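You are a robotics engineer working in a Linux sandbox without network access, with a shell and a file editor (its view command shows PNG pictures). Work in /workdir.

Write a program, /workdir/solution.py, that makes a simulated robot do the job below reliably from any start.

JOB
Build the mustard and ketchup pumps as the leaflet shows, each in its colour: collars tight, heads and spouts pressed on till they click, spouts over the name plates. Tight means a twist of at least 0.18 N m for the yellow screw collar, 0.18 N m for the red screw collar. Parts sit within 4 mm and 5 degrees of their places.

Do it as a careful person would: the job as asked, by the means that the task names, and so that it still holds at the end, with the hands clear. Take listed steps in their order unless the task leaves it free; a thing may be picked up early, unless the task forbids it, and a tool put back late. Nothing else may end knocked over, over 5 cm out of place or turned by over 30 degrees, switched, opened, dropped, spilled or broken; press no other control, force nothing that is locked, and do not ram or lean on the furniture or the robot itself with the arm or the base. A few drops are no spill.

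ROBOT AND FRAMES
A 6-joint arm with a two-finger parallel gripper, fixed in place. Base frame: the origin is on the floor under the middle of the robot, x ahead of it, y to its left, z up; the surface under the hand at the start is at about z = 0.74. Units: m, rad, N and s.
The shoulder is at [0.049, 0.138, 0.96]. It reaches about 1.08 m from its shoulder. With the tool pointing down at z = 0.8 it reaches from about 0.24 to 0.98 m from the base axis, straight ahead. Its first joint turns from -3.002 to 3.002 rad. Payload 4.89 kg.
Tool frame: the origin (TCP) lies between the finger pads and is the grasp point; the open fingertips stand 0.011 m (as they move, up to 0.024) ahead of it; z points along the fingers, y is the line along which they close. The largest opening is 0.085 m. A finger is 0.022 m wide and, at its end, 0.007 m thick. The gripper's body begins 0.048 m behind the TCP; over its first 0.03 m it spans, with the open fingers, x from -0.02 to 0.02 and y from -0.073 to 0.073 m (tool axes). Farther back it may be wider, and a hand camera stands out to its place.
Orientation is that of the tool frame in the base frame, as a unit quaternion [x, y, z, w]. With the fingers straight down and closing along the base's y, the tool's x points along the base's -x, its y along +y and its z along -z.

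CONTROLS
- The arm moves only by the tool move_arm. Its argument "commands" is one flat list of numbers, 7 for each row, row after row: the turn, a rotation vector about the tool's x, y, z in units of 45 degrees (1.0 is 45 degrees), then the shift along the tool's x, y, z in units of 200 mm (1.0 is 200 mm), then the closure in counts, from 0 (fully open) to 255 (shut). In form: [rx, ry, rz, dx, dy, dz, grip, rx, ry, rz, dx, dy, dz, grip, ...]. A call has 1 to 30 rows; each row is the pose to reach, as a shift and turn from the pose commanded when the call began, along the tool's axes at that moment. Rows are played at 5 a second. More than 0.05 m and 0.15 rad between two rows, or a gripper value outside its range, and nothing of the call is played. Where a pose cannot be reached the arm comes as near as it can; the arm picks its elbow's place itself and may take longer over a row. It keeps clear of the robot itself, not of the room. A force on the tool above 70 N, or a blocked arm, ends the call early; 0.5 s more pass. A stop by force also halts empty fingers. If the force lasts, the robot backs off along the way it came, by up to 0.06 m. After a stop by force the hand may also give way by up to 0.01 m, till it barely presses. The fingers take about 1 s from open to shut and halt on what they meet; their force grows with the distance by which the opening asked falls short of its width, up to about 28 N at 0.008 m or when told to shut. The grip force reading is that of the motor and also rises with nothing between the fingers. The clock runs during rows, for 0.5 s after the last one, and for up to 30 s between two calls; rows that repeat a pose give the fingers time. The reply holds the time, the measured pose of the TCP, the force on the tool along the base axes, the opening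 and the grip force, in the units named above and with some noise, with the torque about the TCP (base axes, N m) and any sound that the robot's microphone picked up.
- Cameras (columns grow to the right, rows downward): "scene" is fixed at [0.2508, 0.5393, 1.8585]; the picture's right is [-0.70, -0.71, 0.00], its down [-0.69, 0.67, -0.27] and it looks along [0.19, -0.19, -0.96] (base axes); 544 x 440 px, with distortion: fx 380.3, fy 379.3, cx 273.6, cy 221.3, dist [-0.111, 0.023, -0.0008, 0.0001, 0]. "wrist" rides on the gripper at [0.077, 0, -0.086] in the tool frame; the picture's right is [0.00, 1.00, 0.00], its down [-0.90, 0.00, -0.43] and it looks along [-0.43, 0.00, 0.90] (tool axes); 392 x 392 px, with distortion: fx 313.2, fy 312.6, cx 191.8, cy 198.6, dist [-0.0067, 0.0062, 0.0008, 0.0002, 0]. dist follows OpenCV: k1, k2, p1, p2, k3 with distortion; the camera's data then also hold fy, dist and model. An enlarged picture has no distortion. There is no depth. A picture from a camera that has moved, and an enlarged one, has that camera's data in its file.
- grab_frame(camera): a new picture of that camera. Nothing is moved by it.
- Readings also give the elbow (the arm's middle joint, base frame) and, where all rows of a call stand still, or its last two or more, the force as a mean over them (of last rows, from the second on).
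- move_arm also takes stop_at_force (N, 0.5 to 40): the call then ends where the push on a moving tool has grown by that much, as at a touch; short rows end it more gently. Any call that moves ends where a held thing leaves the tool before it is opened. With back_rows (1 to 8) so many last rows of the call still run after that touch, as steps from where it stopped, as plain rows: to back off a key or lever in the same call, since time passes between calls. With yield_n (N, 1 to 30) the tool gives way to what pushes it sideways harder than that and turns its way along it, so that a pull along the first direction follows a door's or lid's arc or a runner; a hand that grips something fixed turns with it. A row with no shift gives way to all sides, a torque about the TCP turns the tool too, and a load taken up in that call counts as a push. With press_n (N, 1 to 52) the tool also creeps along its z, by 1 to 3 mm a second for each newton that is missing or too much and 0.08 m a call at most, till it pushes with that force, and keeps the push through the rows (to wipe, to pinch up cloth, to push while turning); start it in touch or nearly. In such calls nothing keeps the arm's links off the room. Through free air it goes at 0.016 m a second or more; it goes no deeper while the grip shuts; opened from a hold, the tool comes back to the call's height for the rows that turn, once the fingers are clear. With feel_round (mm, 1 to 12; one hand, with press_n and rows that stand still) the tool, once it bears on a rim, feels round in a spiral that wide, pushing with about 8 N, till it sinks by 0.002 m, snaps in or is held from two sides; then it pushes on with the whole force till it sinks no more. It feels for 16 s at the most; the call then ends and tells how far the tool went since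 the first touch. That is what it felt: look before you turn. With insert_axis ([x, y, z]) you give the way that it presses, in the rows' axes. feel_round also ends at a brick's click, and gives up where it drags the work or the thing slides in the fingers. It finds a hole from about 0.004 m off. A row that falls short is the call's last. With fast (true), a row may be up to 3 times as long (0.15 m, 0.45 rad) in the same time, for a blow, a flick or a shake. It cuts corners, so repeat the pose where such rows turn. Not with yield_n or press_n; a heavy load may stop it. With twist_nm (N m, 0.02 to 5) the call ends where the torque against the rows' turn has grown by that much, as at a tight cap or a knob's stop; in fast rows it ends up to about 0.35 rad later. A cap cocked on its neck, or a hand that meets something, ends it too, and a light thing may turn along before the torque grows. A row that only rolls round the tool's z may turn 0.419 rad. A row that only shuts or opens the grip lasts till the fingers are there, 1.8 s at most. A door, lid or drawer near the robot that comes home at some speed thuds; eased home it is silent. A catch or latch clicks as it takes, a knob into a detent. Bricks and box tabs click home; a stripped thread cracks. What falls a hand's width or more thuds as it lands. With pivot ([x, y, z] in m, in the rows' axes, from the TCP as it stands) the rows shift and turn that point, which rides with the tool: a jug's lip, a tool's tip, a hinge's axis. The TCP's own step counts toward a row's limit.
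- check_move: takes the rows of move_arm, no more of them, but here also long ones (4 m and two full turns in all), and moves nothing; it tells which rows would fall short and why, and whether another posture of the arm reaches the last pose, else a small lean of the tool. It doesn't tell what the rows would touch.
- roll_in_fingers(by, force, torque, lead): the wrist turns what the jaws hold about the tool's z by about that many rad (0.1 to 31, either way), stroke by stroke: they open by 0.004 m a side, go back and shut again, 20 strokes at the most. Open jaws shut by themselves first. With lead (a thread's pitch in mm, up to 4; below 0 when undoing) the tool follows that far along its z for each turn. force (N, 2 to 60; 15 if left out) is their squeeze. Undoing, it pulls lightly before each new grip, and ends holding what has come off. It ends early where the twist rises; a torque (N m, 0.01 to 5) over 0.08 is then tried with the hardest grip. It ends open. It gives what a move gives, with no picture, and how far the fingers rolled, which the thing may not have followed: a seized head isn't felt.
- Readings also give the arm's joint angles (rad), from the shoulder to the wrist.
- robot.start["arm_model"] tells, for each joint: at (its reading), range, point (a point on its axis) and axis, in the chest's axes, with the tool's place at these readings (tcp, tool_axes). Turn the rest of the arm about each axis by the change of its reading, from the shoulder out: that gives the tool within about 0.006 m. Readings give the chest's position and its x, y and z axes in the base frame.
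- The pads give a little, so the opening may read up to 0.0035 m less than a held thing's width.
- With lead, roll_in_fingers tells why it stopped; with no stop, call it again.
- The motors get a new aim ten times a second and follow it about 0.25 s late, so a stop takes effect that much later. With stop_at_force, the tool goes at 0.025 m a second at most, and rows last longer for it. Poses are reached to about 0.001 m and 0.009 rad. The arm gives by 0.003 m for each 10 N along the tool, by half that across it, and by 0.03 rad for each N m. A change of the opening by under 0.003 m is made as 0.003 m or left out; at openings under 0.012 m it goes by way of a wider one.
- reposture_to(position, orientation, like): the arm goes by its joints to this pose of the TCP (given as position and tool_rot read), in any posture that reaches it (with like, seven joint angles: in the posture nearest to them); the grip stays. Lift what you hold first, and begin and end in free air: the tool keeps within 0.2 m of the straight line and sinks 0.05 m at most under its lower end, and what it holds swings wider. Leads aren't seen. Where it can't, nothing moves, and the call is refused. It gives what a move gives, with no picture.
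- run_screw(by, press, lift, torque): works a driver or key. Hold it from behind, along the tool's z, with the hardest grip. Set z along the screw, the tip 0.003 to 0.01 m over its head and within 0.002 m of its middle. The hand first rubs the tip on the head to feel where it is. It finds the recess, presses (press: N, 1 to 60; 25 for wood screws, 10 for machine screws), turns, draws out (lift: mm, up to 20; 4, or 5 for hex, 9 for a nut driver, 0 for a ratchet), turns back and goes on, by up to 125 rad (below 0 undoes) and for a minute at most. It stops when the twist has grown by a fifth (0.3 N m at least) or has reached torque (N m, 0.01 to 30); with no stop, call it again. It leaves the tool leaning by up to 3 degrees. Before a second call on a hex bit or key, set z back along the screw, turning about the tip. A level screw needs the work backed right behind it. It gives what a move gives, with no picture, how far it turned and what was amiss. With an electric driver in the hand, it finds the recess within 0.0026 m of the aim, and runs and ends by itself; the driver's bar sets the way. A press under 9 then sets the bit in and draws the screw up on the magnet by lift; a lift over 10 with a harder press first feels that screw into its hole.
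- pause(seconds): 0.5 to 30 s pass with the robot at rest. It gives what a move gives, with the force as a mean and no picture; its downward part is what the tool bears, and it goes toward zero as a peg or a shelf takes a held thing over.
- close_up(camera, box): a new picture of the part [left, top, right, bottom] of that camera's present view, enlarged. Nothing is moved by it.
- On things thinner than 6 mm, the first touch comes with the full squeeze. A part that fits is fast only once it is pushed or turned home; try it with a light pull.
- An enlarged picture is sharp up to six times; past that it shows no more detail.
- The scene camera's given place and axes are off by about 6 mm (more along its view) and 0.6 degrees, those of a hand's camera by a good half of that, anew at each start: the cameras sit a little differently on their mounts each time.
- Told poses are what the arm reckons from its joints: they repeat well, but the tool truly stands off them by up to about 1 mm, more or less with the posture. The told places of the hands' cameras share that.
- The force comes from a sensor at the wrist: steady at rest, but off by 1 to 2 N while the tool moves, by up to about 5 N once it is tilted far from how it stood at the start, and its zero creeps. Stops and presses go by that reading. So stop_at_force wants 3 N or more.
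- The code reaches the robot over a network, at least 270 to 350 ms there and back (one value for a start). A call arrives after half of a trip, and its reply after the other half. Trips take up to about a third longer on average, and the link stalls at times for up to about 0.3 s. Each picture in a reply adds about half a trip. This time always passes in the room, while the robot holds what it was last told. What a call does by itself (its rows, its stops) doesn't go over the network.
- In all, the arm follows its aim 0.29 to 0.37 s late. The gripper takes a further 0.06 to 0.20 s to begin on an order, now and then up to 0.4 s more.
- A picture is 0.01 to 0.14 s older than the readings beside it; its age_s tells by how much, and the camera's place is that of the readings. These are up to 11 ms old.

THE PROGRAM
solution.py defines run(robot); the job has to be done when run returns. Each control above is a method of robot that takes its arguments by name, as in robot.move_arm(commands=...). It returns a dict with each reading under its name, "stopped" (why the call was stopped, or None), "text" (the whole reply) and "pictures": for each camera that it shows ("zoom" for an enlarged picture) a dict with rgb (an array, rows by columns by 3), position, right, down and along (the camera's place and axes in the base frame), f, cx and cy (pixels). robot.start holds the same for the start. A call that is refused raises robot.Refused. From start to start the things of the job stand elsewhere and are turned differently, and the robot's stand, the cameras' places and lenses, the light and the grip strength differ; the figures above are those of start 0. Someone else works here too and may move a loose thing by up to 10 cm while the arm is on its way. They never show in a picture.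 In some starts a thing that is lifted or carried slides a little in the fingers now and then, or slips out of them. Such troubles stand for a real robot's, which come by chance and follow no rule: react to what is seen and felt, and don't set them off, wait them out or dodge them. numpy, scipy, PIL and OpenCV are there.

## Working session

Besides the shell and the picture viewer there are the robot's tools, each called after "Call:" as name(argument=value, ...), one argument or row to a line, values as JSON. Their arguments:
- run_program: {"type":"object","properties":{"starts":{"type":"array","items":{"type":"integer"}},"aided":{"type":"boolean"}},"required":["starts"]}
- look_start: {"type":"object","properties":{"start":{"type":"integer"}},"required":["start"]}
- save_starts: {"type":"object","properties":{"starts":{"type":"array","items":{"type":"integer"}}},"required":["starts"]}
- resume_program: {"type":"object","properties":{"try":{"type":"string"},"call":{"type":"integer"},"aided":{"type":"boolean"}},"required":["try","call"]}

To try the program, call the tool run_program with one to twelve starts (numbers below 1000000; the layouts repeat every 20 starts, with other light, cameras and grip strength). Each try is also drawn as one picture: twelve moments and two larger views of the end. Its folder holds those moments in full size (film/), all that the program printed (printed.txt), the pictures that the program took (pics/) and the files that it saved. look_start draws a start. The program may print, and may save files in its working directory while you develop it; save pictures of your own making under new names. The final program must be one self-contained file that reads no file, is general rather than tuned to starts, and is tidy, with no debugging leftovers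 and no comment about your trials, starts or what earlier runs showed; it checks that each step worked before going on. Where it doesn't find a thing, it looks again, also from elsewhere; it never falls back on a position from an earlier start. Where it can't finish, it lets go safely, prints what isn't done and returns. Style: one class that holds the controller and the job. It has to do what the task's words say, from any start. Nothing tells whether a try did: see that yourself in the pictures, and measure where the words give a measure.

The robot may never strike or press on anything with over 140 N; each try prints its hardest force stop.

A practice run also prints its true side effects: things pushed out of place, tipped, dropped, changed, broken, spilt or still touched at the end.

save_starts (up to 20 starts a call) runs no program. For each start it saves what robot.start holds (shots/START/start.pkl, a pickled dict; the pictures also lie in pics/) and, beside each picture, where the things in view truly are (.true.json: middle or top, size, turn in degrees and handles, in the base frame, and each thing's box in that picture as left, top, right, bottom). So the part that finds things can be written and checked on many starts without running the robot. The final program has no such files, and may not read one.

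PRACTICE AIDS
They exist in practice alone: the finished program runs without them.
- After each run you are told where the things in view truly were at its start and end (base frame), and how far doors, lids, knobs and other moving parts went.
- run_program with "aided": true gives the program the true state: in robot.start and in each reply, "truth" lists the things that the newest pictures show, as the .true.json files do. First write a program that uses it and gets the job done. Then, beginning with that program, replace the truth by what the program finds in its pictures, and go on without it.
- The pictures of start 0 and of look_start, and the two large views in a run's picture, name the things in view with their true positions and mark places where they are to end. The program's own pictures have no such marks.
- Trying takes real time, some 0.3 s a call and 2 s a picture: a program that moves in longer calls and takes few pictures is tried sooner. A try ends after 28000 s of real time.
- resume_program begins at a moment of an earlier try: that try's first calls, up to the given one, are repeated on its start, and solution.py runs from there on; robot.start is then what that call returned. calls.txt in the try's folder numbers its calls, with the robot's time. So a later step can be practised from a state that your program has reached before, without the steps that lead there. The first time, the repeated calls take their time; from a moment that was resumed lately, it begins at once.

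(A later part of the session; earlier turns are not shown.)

```bash
cd /workdir && awk '/lay plate/{p=1} /lay barrel/{p=0} p' runs/031_start6/log.txt | tail -n 22 | cut -c1-200; sed -n '/^\[394 /,/^\[415 /p' runs/031_start6/log.txt | cut -c1-200 | tail -n 9;  sed -n '/^\[1869 /,/^\[1921 /p' runs/031_start6/log.txt | grep -E "plate|reply|insert" | cut -c1-200
```

```text
[270 736s 1355r] NOTE search_at plate [ 0.62 -0.1   0.79] True 0.39/0.00 at [648, -73, 755] inc 167 truth_err [ 0.95 -0.2   1.22] yaw 0.3 tilt 167.3/167
[270 736s 1357r] NOTE shift plate
[270 736s 1361r]  hold cost 2.95 centre [  0. -14.  13.] yaw -90 spare 20 tilt 22 roll -0.97 at [0.642, -0.079, 0.767]
[276 758s 1376r]   fit plate v68 m=0.76 paint=0.77  d [ 0.28  0.52 -0.03] [ 0.39 -0.29  0.14] truth_err [1.24 0.32 1.19] yaw 0.4 tilt 166.9/167 
[279 763s 1380r]   fit plate v69 m=0.72 paint=0.78  d [0.07 0.13 0.  ] [-0.23  0.11  0.12] truth_err [1.31 0.45 1.19] yaw 0.6 tilt 167.1/167 
[283 768s 1386r]   fit plate v70 m=0.66 paint=0.68 hand d [ 0.25 -0.77  0.02] [ 0.08  0.36 -0.79] truth_err [1.7  0.09 1.23] yaw 0.3 tilt 167.5/167 
[283 768s 1386r]  set_down [ 0.61 -0.11  0.79]
[285 776s 1393r]    reply move_arm stopped: stopped in row 11: the force on the tool changed by as much  heard: None F [2.3, 0.6, -2.6] p [0.6106, -0.1088, 0.7851] w 0.058 
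[287 778s 1395r] STEP plate red
[298 798s 1485r]  weigh 24 plate v71 227.68/0.52 at [621, -100, 789] inc 90; 118.37/0.36 at [629, -94, 790] inc 79; 115.70/0.39 at [630, -89, 792] inc 108; 108.96/0.34 at [618, -103, 788] inc 87 truth
[307 842s 1524r]  weigh 6 plate v74 207.56/0.49 at [621, -99, 789] inc 90; 134.72/0.37 at [620, -100, 789] inc 90; 30.57/0.25 at [622, -98, 786] inc 104; 15.14/0.22 at [626, -92, 791] inc 80 truth_err
[307 842s 1525r]   fit plate v74 m=0.49 paint=0.84  d [0.01 0.03 0.  ] [-0.    0.    0.01] truth_err [ 0.35 -0.87  0.03] yaw 0.2 tilt 90.1/90 
[307 842s 1525r] NOTE search_at plate [ 0.62 -0.1   0.79] True 0.39/0.00 at [621, -99, 789] inc 90 truth_err [ 0.35 -0.87  0.03] yaw 0.2 tilt 90.1/90
[307 842s 1527r]  hold cost 3.88 centre [ 0. 30. 13.] yaw 90 spare 20 tilt 40 roll -0.82 at [0.628, -0.093, 0.831]
[313 860s 1539r]   fit plate v77 m=0.56 paint=0.77  d [ 0.11 -0.26 -0.03] [-0.35  0.36  0.5 ] truth_err [ 0.45 -1.13  0.01] yaw 0.7 tilt 90.6/90 
[316 866s 1544r]   fit plate v78 m=0.45 paint=0.70  d [ 0.37  0.55 -0.1 ] [-0.04  0.06 -0.1 ] truth_err [ 0.82 -0.58 -0.09] yaw 0.6 tilt 90.7/90 
[322 878s 1563r]   fit plate v79 m=0.41 paint=0.79 hand d [1.11 0.03 0.82] [-0.05 -0.98  0.48] truth_err [0.29 0.31 0.11] yaw -0.1 tilt 0.6/0 
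[322 878s 1563r]   fit plate v79 m=0.44 paint=0.79 hand d [-1.78 -0.03  3.44] [ 0.06 -4.34  0.21] truth_err [ 0.44 -3.43  2.37] yaw -0.0 tilt 4.0/0 
[322 878s 1564r]   fit plate v79 m=0.47 paint=0.27 hand d [19.31  0.86 -2.78] [-0.07  0.38  0.4 ] truth_err [  0.59  14.84 -12.14] yaw -0.1 tilt 0.8/0 
[322 878s 1564r]   fit well v79 m=0.58 paint=0.94  d [ 0.51 -1.38 -0.01] [ 0.03  0.01 -0.39] truth_err [ 1.85 -1.81  0.76] yaw -0.1 tilt 0.4/0 
[327 888s 1578r]  insert True [0 0] dz -3.5 w 58.0
[331 892s 1583r]   fit plate v80 m=0.43 paint=0.48  d [-0.63 -0.12  3.9 ] [ 1.11  0.2  -2.14] truth_err [ 0.29 13.08 -5.62] yaw -3.1 tilt 1.3/6 
[394 1090s 1841r] NOTE dragged [-42.83 -50.24  -0.02]
[394 1090s 1841r] STEP barrel red
[394 1090s 1844r]  hold cost 2.32 centre [  0.    0.  113.5] yaw 180 spare 20 tilt 43 roll 0.34 at [0.39, 0.501, 0.77]
[400 1108s 1857r]   fit barrel v96 m=0.62 paint=0.86  d [ 0.8   0.01 -0.07] [ 0.19 -1.03  0.01] truth_err [ 3.27  0.04 -0.17] yaw -0.0 tilt 86.5/88 
[403 1113s 1863r]   fit barrel v97 m=0.55 paint=0.87  d [-0.54 -0.03 -0.05] [ 0.11 -0.59  0.01] truth_err [ 2.72  0.01 -0.22] yaw -0.0 tilt 85.9/88 
[410 1124s 1879r]   fit barrel v98 m=0.53 paint=0.82 hand d [0.39 0.09 1.44] [ 0.05 -0.53 -0.45] truth_err [ 1.51 -0.06  2.16] yaw -0.0 tilt 0.9/1 
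[410 1124s 1880r]   fit plate v98 m=0.26 paint=0.73  d [4.26 0.66 0.15] [ 0.01  0.04 -3.69] truth_err [ 4.54 13.73 -5.47] yaw -6.8 tilt 1.3/6 
[413 1130s 1886r]    reply move_arm stopped: stopped in row 4: the force on the tool changed by as much a heard: None F [-0.6, -1.5, 0.9] p [0.6495, 0.3439, 0.9988] w 0.0325 
[415 1132s 1890r]  insert False [0 0] dz 117.2 w 32.5
[1886 3236s 5382r]   fit plate v269 m=0.29 paint=0.84  d [-0.67  0.23 -0.02] [-0.03 -0.01  2.42] truth_err [-1.72  5.07 -5.77] yaw 2.6 tilt 1.2/5 
[1889 3241s 5391r]    reply move_arm stopped: stopped in row 4: the force on the tool changed by as much a heard: None F [0.4, -1.6, 0.7] p [0.6434, 0.3421, 0.9986] w 0.0316 
[1891 3244s 5396r]  insert False [0 0] dz 117.9 w 31.6
[1894 3246s 5401r]   fit plate v270 m=0.33 paint=0.84  d [0.31 0.05 0.02] [-0.01 -0.    1.11] truth_err [-0.74  4.88 -5.74] yaw 1.2 tilt 1.2/5 
[1898 3253s 5415r]    reply move_arm stopped: stopped in row 4: the force on the tool changed by as much a heard: None F [0.3, -1.5, -2.0] p [0.6428, 0.3415, 0.998] w 0.0316 
[1900 3255s 5419r]  insert False [0 0] dz 118.6 w 31.6
[1903 3258s 5428r]   fit plate v271 m=0.43 paint=0.85  d [2.5  0.52 0.1 ] [ 0.01  0.04 -4.64] truth_err [ 1.43  1.34 -4.65] yaw -4.5 tilt 1.3/5 
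[1905 3264s 5440r]    reply move_arm stopped: stopped in row 9: the force on the tool changed by as much a heard: None F [-0.7, -1.7, -1.2] p [0.6487, 0.3439, 0.9761] w 0.0316 
[1907 3266s 5443r]  insert False [1.5 0. ] dz 117.9 w 31.6
[1910 3269s 5448r]   fit plate v272 m=0.66 paint=0.86  d [-0.5   1.12 -0.04] [0.01 0.01 5.12] truth_err [ 0.96 -0.53 -0.7 ] yaw 0.6 tilt 1.3/0 
[1914 3280s 5471r]    reply move_arm stopped: stopped in row 25: the force on the tool changed by as much  heard: None F [0.1, -1.4, 0.0] p [0.6471, 0.3434, 0.8889] w 0.0316 
[1915 3281s 5474r]  insert True [1.5 0. ] dz 1.2 w 31.6
[1962 3426s 5692r]    reply move_arm stopped: stopped in row 10: the force on the tool changed by as much  heard: None F [-0.4, 0.0, 0.8] p [0.6158, -0.0993, 0.7773] w 0.0 
[2002 3534s 5863r]    reply move_arm stopped: stopped in row 26: the force on the tool changed by as much  heard: None F [0.6, -0.8, 0.2] p [0.6408, 0.3435, 0.9102] w 0.0096 
[2003 3536s 5867r]  insert True [0 0] dz 0.8 w 9.6
[2022 3571s 5925r]    reply move_arm stopped: stopped in row 11: the force on the tool changed by as much  heard: None F [-1.9, 3.7, 4.2] p [0.3956, 0.5042, 0.7717] w 0.0431 
[2061 3665s 6065r]    reply move_arm stopped: stopped in row 11: the force on the tool changed by as much  heard: None F [-3.4, -1.3, 5.1] p [0.3765, 0.5087, 0.7644] w 0.0428 
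[2099 3765s 6219r]    reply move_arm stopped: stopped in row 11: the force on the tool changed by as much  heard: None F [-0.5, -1.5, 0.4] p [0.3667, 0.4995, 0.7728] w 0.0428 
[2139 3864s 6367r]    reply move_arm stopped: stopped in row 13: the force on the tool changed by as much  heard: None F [-0.7, -1.5, -0.5] p [0.6505, 0.344, 0.8894] w 0.0437 
[2140 3866s 6371r]  insert True [0 0] dz 1.7 w 43.7
[2174 3989s 6553r]    reply move_arm stopped: stopped in row 6: the force on the tool changed by as much a heard: None F [-0.6, 0.1, -0.1] p [0.6645, 0.3445, 0.9443] w 0.0347 
[2175 3990s 6554r]  insert True [0 0] dz 4.9 w 34.7
[2176 3992s 6558r]    reply move_arm stopped: stopped in row 5: the force on the tool changed by as much a heard: snap F [-0.5, -0.5, 1.7] p [0.6647, 0.3444, 0.9392] w 0.0347 
[2199 4037s 6610r]    reply move_arm stopped: stopped in row 11: the force on the tool changed by as much  heard: None F [-0.8, 2.1, 0.0] p [0.5788, -0.134, 0.784] w 0.0177 
[2225 4136s 6801r]    reply move_arm stopped: stopped in row 10: the force on the tool changed by as much  heard: None F [-1.2, -0.3, 2.0] p [0.5837, -0.1166, 0.7818] w 0.0 
[2262 4239s 6989r]   fit plate v346 m=0.50 paint=0.85  d [1.42 0.32 0.14] [-0.06 -0.01  1.17] truth_err [ 0.38 -0.2  -0.56] yaw 0.8 tilt 1.2/0 
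[2265 4246s 7001r]    reply move_arm stopped: stopped in row 8: the force on the tool changed by as much a heard: None F [1.2, -0.7, -0.9] p [0.6434, 0.286, 0.8842] w 0.018 
[2266 4247s 7005r]  insert True [0 0] dz 1.3 w 18.0
[2270 4252s 7014r] NOTE spout clicked False yaw vs seat/stand/plate [np.float64(16.2), np.float64(17.1), np.float64(15.3)] truth_err [2.9  1.34 0.15] yaw 4.1 tilt 0.9/4
[2282 4280s 7068r]    reply move_arm stopped: stopped in row 4: the force on the tool changed by as much a heard: snap F [-0.6, -0.1, 0.1] p [0.6656, 0.2918, 0.8855] w 0.018 
[2287 4285s 7080r] NOTE spout clicked True yaw vs seat/stand/plate [np.float64(-1.7), np.float64(-0.9), np.float64(-2.6)] truth_err [ 0.97 -0.3  -2.29] yaw 0.2 tilt 0.7/0
```

```bash
cd /workdir; ls; wc -l src/*.py; cat build.sh; cat src/a_head.py
```

```text
base.py
build.sh
dimfit.py
e1.py
e2.py
e3.py
e4.py
e5.py
e6.py
e7.py
e8.py
ed.py
ex1.py
ex10.py
ex11.py
ex12.py
ex13.py
ex2.py
ex2b.py
ex3.py
ex4.py
ex5.py
ex6.py
ex7.py
ex8.py
ex9.py
final.py
final_a.py
fitdev.py
k.py
lg.py
mont.py
mounts.pkl
o.txt
o2.txt
p1.txt
p2.txt
pics
plantest.py
runs
rv.py
shots
solution.py
src
src_bak1
src_bak2
src_bak3
src_bak4
src_old_head.py
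st.py
st1.txt
start0
t1.py
t10.py
t11.py
t12.py
t13.py
t14.py
t15.py
t16.py
t17.py
t18.py
t19.py
t2.py
t20.py
t21.py
t22.py
t23.py
t24.py
t25.py
t26.py
t3.py
t4.py
t40.py
t41.py
t42.py
t43.py
t44.py
t45.py
t46.py
t47.py
t48.py
t5.py
t6.py
t7.py
t8.py
t9.py
tools.py
tr.py
v
  365 src/a_head.py
  395 src/b_see.py
  168 src/c_move.py
  604 src/d_job.py
   80 src/z_dev.py
 1612 total
cd /workdir; cat src/a_head.py src/b_see.py src/c_move.py src/d_job.py > final.py
if [ "$1" = final ]; then cp final.py solution.py; else cat final.py src/z_dev.py > solution.py; fi
python3 -m pyflakes final.py 2>/dev/null; python3 -c "import ast;ast.parse(open('/workdir/solution.py').read())"; wc -l final.py
"""Builds the mustard and ketchup pumps on their stand, guided by the wrist camera.

Shapes and grips are listed in mm, in each thing's own frame (origin in the middle of its foot,
z up). Everything else is in metres and radians; poses are 4 x 4 matrices in the base frame.
"""
import re
from collections import Counter
from functools import lru_cache, partial
from itertools import islice, product
from types import SimpleNamespace

import cv2
import numpy as np
from scipy.spatial.transform import Rotation

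MM = 0.001
DEG = np.pi / 180
TABLE = 0.74
UP = np.array([0.0, 0.0, 1.0])
WORK_AREA = (0.16, -0.60, 1.16, 0.92)
COLOURS = ('yellow', 'red')
PAINTS = ('yellow', 'red', 'wood', 'pale', 'table', 'chrome')

SHOULDER = np.array([0.06, 0.0, 0.96])
UPPER_ARM, FOREARM, SIDE_STEP, WRIST_LINK, HAND_LENGTH = 0.425, 0.392, 0.134, 0.1, 0.242
WIDEST, SQUEEZE = 85 * MM, 11 * MM
STEEPEST = 66 * DEG
DOWNWARD = np.diag([-1.0, 1.0, -1.0, 1.0])


# ---------------------------------------------------------------------------------- geometry

def pose(position=(0, 0, 0), turn=(0, 0, 0)):
    """A pose from a position and a rotation vector."""
    matrix = np.eye(4)
    matrix[:3, :3] = Rotation.from_rotvec(turn).as_matrix()
    matrix[:3, 3] = position
    return matrix


def yawed(angle):
    return pose(turn=(0, 0, angle))


def pitched(angle):
    return pose(turn=(0, angle, 0))


def lifted(frame, height):
    return pose((0, 0, height)) @ frame


def backed(tool, distance):
    return tool @ pose((0, 0, -distance))


def upright(tool):
    """The tool pose at the same place with the fingers straight down."""
    axis = unit(np.cross(tool[:3, 2], -UP)) @ tool[:3, :3]
    return tool @ pose(turn=axis * angle_between(tool[:3, 2], -UP))


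def inverse(frame):
    return np.linalg.inv(frame)


def turn_of(frame):
    return Rotation.from_matrix(frame[..., :3, :3]).as_rotvec()


def yaw_of(frame):
    return np.arctan2(frame[1, 0], frame[0, 0])


def angle_between(a, b):
    return np.arccos(np.clip(np.sum(unit(a) * unit(b), axis=-1), -1, 1))


def unit(vectors):
    return vectors / np.maximum(np.linalg.norm(vectors, axis=-1, keepdims=True), 1e-9)


def carried(frame, points):
    """Points of a frame (or of a stack of frames) in the coordinates of its parent."""
    return points @ np.swapaxes(frame[..., :3, :3], -1, -2) + frame[..., None, :3, 3]


def ring(z, diameter, y=0):
    """Points and tangents of a level circle."""
    angle = np.linspace(0, 2 * np.pi, int(20 + diameter), endpoint=False)
    cos, sin, zero = np.cos(angle), np.sin(angle), 0 * angle
    return np.c_[diameter / 2 * cos, y + diameter / 2 * sin, z + zero, -sin, cos, zero]


def line(start, end):
    """Points and tangents of a straight edge, short of its corners."""
    way = np.subtract(end, start)
    length = np.linalg.norm(way)
    along = np.linspace(3 / length, 1 - 3 / length, int(2.3 * np.sqrt(length)))
    return np.c_[start + along[:, None] * way, np.tile(way / length, (len(along), 1))]


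def outline(*corners):
    return np.vstack([line(a, b) for a, b in zip(corners, corners[1:] + corners[:1])])


def oblong(z, width, length, x=0, y=0):
    return outline(*[(x + i * width / 2, y + j * length / 2, z)
                     for i, j in ((-1, -1), (1, -1), (1, 1), (-1, 1))])


def box(z0, z1, width, length, x=0, y=0, corner=0, paint=None):
    """An upright prism with rounded corners."""
    return SimpleNamespace(middle=np.array([x, y, (z0 + z1) / 2]) * MM, corner=corner * MM,
                           half=np.array([width, length, z1 - z0]) / 2 * MM, paint=paint)


def drum(z0, z1, diameter, y=0, paint=None):
    return box(z0, z1, diameter, diameter, 0, y, diameter / 2, paint)


def skin(solids, spacing):
    """Points spread over the surfaces of some solids."""
    points = []
    for solid in solids:
        steps = [np.linspace(-1, 1, int(np.ceil(2 * half / spacing)) + 1) for half in solid.half]
        grid = np.stack(np.meshgrid(*steps), axis=-1).reshape(-1, 3)
        grid = grid[np.abs(grid).max(axis=1) == 1] * solid.half
        straight = solid.half - (solid.corner, solid.corner, 0)
        core = np.clip(grid, -straight, straight)
        bulge = np.minimum(np.linalg.norm(grid - core, axis=1, keepdims=True), solid.corner)
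        points.append(solid.middle + core + unit(grid - core) * bulge)
    return np.vstack(points)


def distance_to(solids, frame, points):
    """Signed distance from points to the nearest of some solids."""
    local = (points - frame[:3, 3]) @ frame[:3, :3]
    nearest = np.inf
    for solid in solids:
        x, y, z = np.moveaxis(np.abs(local - solid.middle) - solid.half, -1, 0)
        x, y = x + solid.corner, y + solid.corner
        side = np.hypot(x.clip(0), y.clip(0)) + np.minimum(np.maximum(x, y), 0) - solid.corner
        whole = np.hypot(side.clip(0), z.clip(0)) + np.minimum(np.maximum(side, z), 0)
        nearest = np.minimum(nearest, whole)
    return nearest


# ---------------------------------------------------------------------------------- the things

def shape(edges, solids, tubes=(), period=2 * np.pi, soft_edges=(), hollows=()):
    """Edges and the flanks of tubes show in pictures; solids hide, collide and bear paint.

    The period is the turn after which the shape looks the same (0 for a round one). Soft edges
    are less exact, and used only when the thing has tipped over. A finger may enter a hollow.
    """
    points = skin(solids, 8 * MM)
    low, high = points.min(axis=0), points.max(axis=0)
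    return SimpleNamespace(edges=edges, soft_edges=soft_edges, solids=solids, tubes=tubes,
                           hollows=hollows, period=period, skin=points, middle=(low + high) / 2,
                           radius=np.linalg.norm(high - low) / 2)


SHAPES = {
    'stand': shape(
        [oblong(62, 199.2, 127.7, 0, 25.6),
         oblong(62, 62.4, 101.9, -52, 25.6), oblong(62, 62.4, 101.9, 52, 25.6),
         oblong(10.7, 80.2, 39.1, -52, -64.1), oblong(10.7, 80.2, 39.1, 52, -64.1)],
        [box(0, 62, 199, 127.5, 0, 25.6, paint='pale'), box(0, 9, 200, 52, 0, -63.5),
         box(9, 10.7, 80, 39, -52, -64.1, paint='yellow'),
         box(9, 10.7, 80, 39, 52, -64.1, paint='red')]),
    'leaflet': shape(
        [outline((-210, -96, 0), (210, -96, 0), (210, 44, 263), (-210, 44, 263))],
        [box(z, z + 22, 420, 184 - 0.69 * z, 0, 2 + 0.165 * z, paint='pale')
         for z in range(0, 264, 22)]),
    'block': shape(
        [oblong(34, 219, 63)], [box(0, 34, 220, 64, paint='wood')], period=np.pi),
    'well': shape(
        [oblong(95, 56, 96), oblong(95, 51, 91)],
        [box(0, 95, 56, 96, corner=4, paint='pale')], period=np.pi, hollows=[box(3, 140, 51, 91)],
        soft_edges=[oblong(0.8, 54.6, 94.6),
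                    *(line((x, y, 0), (x, y, 95)) for x in (-27.2, 27.2) for y in (-47.2, 47.2))]),
    'plate': shape(
        [oblong(18, 57.8, 97.9), ring(18, 11.5, -32), ring(30, 32, 20), ring(30, 28, 20),
         ring(28.5, 25, 20), oblong(8, 57.8, 97.9), ring(8, 11.5, -32), ring(8, 25, 20)],
        [box(8, 18, 58, 98, paint='own'), box(0, 8, 4, 88, -22), box(0, 8, 4, 88, 22),
         drum(18, 28, 33, 20)]),
    'barrel': shape(
        [ring(119, 30.5), ring(119, 23), ring(107.5, 32.6), ring(0, 24)],
        [drum(107.5, 116, 32.5, paint='pale'), drum(116, 119, 30.5, paint='pale'),
         drum(0, 107.5, 24)],
        [((0, 0, 3), (0, 0, 107), 24)], period=0),
    'plunger': shape(
        [ring(152, 5), ring(150, 10), ring(104, 17), ring(90, 17), ring(26, 17), ring(0, 17)],
        [drum(0, 26, 17, paint='own'), drum(26, 150, 10), drum(90, 104, 17, paint='own')],
        [((0, 0, 104), (0, 0, 150), 10), ((0, 0, 26), (0, 0, 87), 10),
         ((0, 0, 0), (0, 0, 26), 17), ((0, 0, 90), (0, 0, 104), 17)], period=0),
    'collar': shape(
        [ring(24, 39.7), ring(24, 11.3), ring(22.2, 44), ring(0, 44), ring(0, 38)],
        [drum(0, 22, 44, paint='own'), drum(22, 24, 39.7, paint='own')],
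        [((0, 0, 0), (0, 0, 22), 44)], period=0),
    'head': shape(
        [ring(23.2, 35.3), ring(13, 35.3), ring(0, 22), ring(0, 14.3)],
        [drum(13, 23, 35.3, paint='own'), drum(0, 13, 22, paint='own'),
         drum(23, 26, 25, paint='own')],
        [((0, 0, 13), (0, 0, 23), 35.3)], period=0),
    'spout': shape(
        [ring(1.5, 10), ring(25, 18), ring(49.5, 18)],
        [drum(0, 25, 10, paint='own'), drum(25, 49.5, 18, paint='own'), drum(49.5, 70, 8.5),
         box(68, 74.5, 6, 44, 0, -22, paint='chrome'), box(61, 67, 6, 5, 0, -46.5),
         box(52, 59, 6, 5, 0, -52)],
        [((0, 0, 0), (0, 0, 25), 10), ((0, 0, 25), (0, 0, 49.5), 18),
         ((0, -7, 71.3), (0, -41, 71.3), 8.6), ((0, -43.5, 69), (0, -54.5, 51.5), 8.6)]),
}

# Turns that bring a part's y onto the line along which the fingers close.
ALL_ROUND = np.array([yawed(angle * DEG) for angle in range(0, 360, 15)])
ALONG, ACROSS = ALL_ROUND[0::12], ALL_ROUND[6::12]
NOSE_FROM_CAMERA, NOSE_BESIDE_CAMERA = ALL_ROUND[17:20], ALL_ROUND[[5, 7]]
ENDWISE = pose(turn=(90 * DEG, 0, 0)) @ ALONG

# Ways to take a part, the best first: the point between the pads, the width there, how far the
# fingertips pass that point, and the lines along which they may close.
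GRIPS = {
    'well': [((0, y, z), 56, 11, ACROSS) for z in (85, 48, 10) for y in (0, -14, 14, -38, 38)]
            + [((0, y, z), 2.5, 9, ALONG) for z in (84, 89, 93) for y in (-46.75, 46.75)],
    'plate': [((0, y, 13), 58, depth, ACROSS) for depth in (4.5, 0) for y in (0, -14, 14, -30, 30)]
             + [((0, 20, 25), 33.5, depth, ALL_ROUND) for depth in (4.5, 0)],
    'barrel': [((0, 0, 113.5), 32.5, depth, ALL_ROUND) for depth in (4.5, 1)]
              + [((0, 0, z), 24, depth, ALL_ROUND) for z in (85, 55, 25) for depth in (8, 3)],
    'plunger': [((0, 0, 138), 10, 13, ALL_ROUND)]
               + [((0, 0, z), 10, depth, ALL_ROUND) for z in (130, 58) for depth in (6, 2, -1, -3)],
    'collar': [((0, 0, 13), 44, depth, ALL_ROUND) for depth in (7, 2)] + [((0, 0, 7), 44, 9, ALL_ROUND)],
    'head': [((0, 0, z), 35.3, depth, ALL_ROUND) for z, depth in ((18, 9), (18, 4), (9, 10), (18, 0))]
            + [((0, 0, z), 22, 4, ALL_ROUND) for z in (6, 1)],
    'spout': [((0, 0, 41), 18, depth, closings)
              for closings in (NOSE_FROM_CAMERA, NOSE_BESIDE_CAMERA) for depth in (8, 6, 4)]
             + [((0, 0, 10), 10, 3, ALL_ROUND), ((0, -27, 71.3), 9, 2, ENDWISE)]
             + [((0, 0, 35), 18, depth, ALL_ROUND) for depth in (6, 2, -1, -3)],
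}


def step(parent, mouth, seat, stroke, slack, click=False):
    """A step of the leaflet: the part goes straight down at the mouth of its parent.

    The seat is the height of its foot over the table, the stroke how far above that it begins,
    and the slack how far above that it is sure to be in.
    """
    return SimpleNamespace(parent=parent, mouth=np.array(mouth) * MM, seat=TABLE + seat * MM,
                           stroke=stroke * MM, slack=slack * MM, click=click)


STEPS = {
    'well': step('stand', (52, 25.6, 62), 10, 62, 12),
    'plate': step('well', (0, 0, 95), 97, 18, 2.5),
    'barrel': step('plate', (0, 20, 30), 19, 118, 20),
    'plunger': step('barrel', (0, 0, 119), 23, 125, 12),
    'collar': step('plunger', (0, 0, 152), 124.5, 60, 5),
    'head': step('plunger', (0, 0, 152), 163, 22, 10, click=True),
    'spout': step('plate', (0, -32, 18), 91, 34, 10, click=True),
}
TIGHT_COLLAR_SEAT = TABLE + 118 * MM
TIGHT_TWIST, THREAD_PITCH = 0.35, 3
MOST_ROUNDS = 14
UNSEEN_WARMTH = 0.985
LEDGES = (0, 34, 62, 115)
SHIFT_INCLINES = {'head': (0, 70, 80, 87), 'plunger': (90,), 'spout': (90,)}
BLOCK_HOLES = {'plunger': [(0, 0, 6)], 'spout': [(-80, 0, 9), (80, 0, 9)]}


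def thing_at(kind, colour, frame, merit=0.0):
    return SimpleNamespace(kind=kind, colour=colour, pose=frame, merit=merit,
                           lost=False, searched=False, clicked=False)


def by_merit(guesses):
    return sorted(guesses, key=lambda guess: -guess.merit)


def resting(kind, turn, height=0.0):
    """A thing so turned, with its middle over the origin and its lowest point at a height."""
    points = carried(turn, SHAPES[kind].skin)
    x, y, _ = carried(turn, SHAPES[kind].middle[None])[0]
    return pose((-x, -y, TABLE + height - points[:, 2].min())) @ turn


def ways_to_lie(kind, inclines, height=0):
    """Poses, apart from place and yaw, in which a fallen part may have come to rest."""
    spins = np.arange(0, SHAPES[kind].period or 1, 90 * DEG)
    return [resting(kind, pitched(incline * DEG) @ yawed(spin), height * MM)
            for incline in inclines for spin in (spins if incline % 180 else spins[:1])]


def distance_from(thing, points):
    """Signed distance from points to a thing's material."""
    form = SHAPES[thing.kind]
    return np.maximum(distance_to(form.solids, thing.pose, points),
                      -distance_to(form.hollows, thing.pose, points))


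def finger_reach(opening):
    """How far the fingertips stand ahead of the TCP."""
    return np.interp(opening / MM, (18, 32, 45, 58, 72, 85), (24.1, 23.4, 21.8, 19.5, 16, 10.9)) * MM


def fingers(opening):
    """The solids of both fingers and their links, in the tool frame."""
    tip, half = finger_reach(opening) / MM, opening / MM / 2
    return [solid for side in (-1, 1) for solid in (
        box(tip - 40, tip, 22, 7, y=side * (half + 3.5)),
        box(tip - 44, tip - 6, 22, 14, y=side * (half + 7)),
        box(tip - 62, tip - 40, 30, 36, y=side * (half + 16)))]


@lru_cache
def hand_skin(opening):
    """Points on the fingers, the gripper's body, the wrist and the camera."""
    body = [box(-100, finger_reach(opening) / MM - 62, 42, 126 + 26 * opening / WIDEST),
            drum(-300, -100, 80), box(-124, -83, 36, 36, x=85), box(-130, -105, 34, 20, x=54),
            box(-125, -85, 24, 40, x=-45)]
    return np.vstack([skin(fingers(opening), 11 * MM), skin(body, 18 * MM)])


def arm_at(tools):
    """For a stack of tool poses: which are in reach, the last joint, and balls along the arm."""
    x_axis, y_axis, z_axis, position = np.moveaxis(tools[:, :3], -1, 0)
    wrist = position - HAND_LENGTH * z_axis - SHOULDER
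    span = np.hypot(wrist[:, 0], wrist[:, 1]).clip(SIDE_STEP)
    heading = np.arctan2(wrist[:, 1], wrist[:, 0]) - np.arcsin(SIDE_STEP / span)
    ahead = np.c_[np.cos(heading), np.sin(heading), 0 * heading]
    left = np.cross(UP, ahead)
    link = unit(np.cross(z_axis, left))
    fore_end = wrist - SIDE_STEP * left - WRIST_LINK * link
    out, height = np.sum(fore_end * ahead, axis=1), fore_end[:, 2]
    cos = (out ** 2 + height ** 2 - UPPER_ARM ** 2 - FOREARM ** 2) / (2 * UPPER_ARM * FOREARM)
    bend = np.arccos(cos.clip(-1, 1))
    lean = np.arctan2(out, height) - np.arctan2(FOREARM * np.sin(bend), UPPER_ARM + FOREARM * cos)
    elbow = UPPER_ARM * (np.sin(lean)[:, None] * ahead + np.cos(lean)[:, None] * UP)
    roll = np.arctan2(np.sum(link * y_axis, axis=1), -np.sum(link * x_axis, axis=1))
    off_the_body = (out > 0.08) & (bend < 2.65) & ((lean > 0) | (elbow[:, 1] > -0.072))
    wrist_free = (np.abs(roll) < 2.85) & (np.abs(np.sum(z_axis * left, axis=1)) < 0.9)
    forearm = unit(fore_end - elbow)
    for x, z, room in ((0, -0.14, 0.136), (0.085, -0.104, 0.08)):
        offset = position + x * x_axis + z * z_axis - SHOULDER - fore_end
        offset -= np.sum(offset * forearm, axis=1, keepdims=True).clip(max=0) * forearm
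        wrist_free &= np.linalg.norm(offset, axis=1) > room
    in_reach = off_the_body & wrist_free & (bend > 0.16)
    bones = ((SIDE_STEP * left, elbow + SIDE_STEP * left, 0.075), (elbow, fore_end, 0.062),
             (fore_end - 0.02 * left, fore_end + 0.16 * left, 0.06),
             (wrist - 0.13 * link, wrist + 0.02 * link, 0.058))
    along = np.linspace(0, 1, 12)[:, None]
    balls = np.concatenate([a[:, None] + along * (b - a)[:, None] for a, b, _ in bones], axis=1)
    return SimpleNamespace(in_reach=in_reach, roll=roll, balls=SHOULDER + balls,
                           radii=np.repeat([radius for *_, radius in bones], len(along)))


def paint_of(rgb):
    """Which pixels have which of the paints, one channel for each."""
    hue, saturation, _ = cv2.split(cv2.cvtColor(rgb, cv2.COLOR_RGB2HSV))
    greenish = (hue > 100) & (hue < 200) & (saturation > 0.1)
    return np.dstack([(hue < 72) & (saturation > np.interp(hue, (28, 30, 35, 38), (1, 0.6, 0.56, 0.3))),
                      ((hue < 22) | (hue > 335)) & (saturation > 0.25),
                      (hue > 22) & (hue < 48) & (saturation > 0.28) & (saturation < 0.66),
                      (saturation < 0.33) & ~greenish, greenish, ~greenish]).astype(np.float32)
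```

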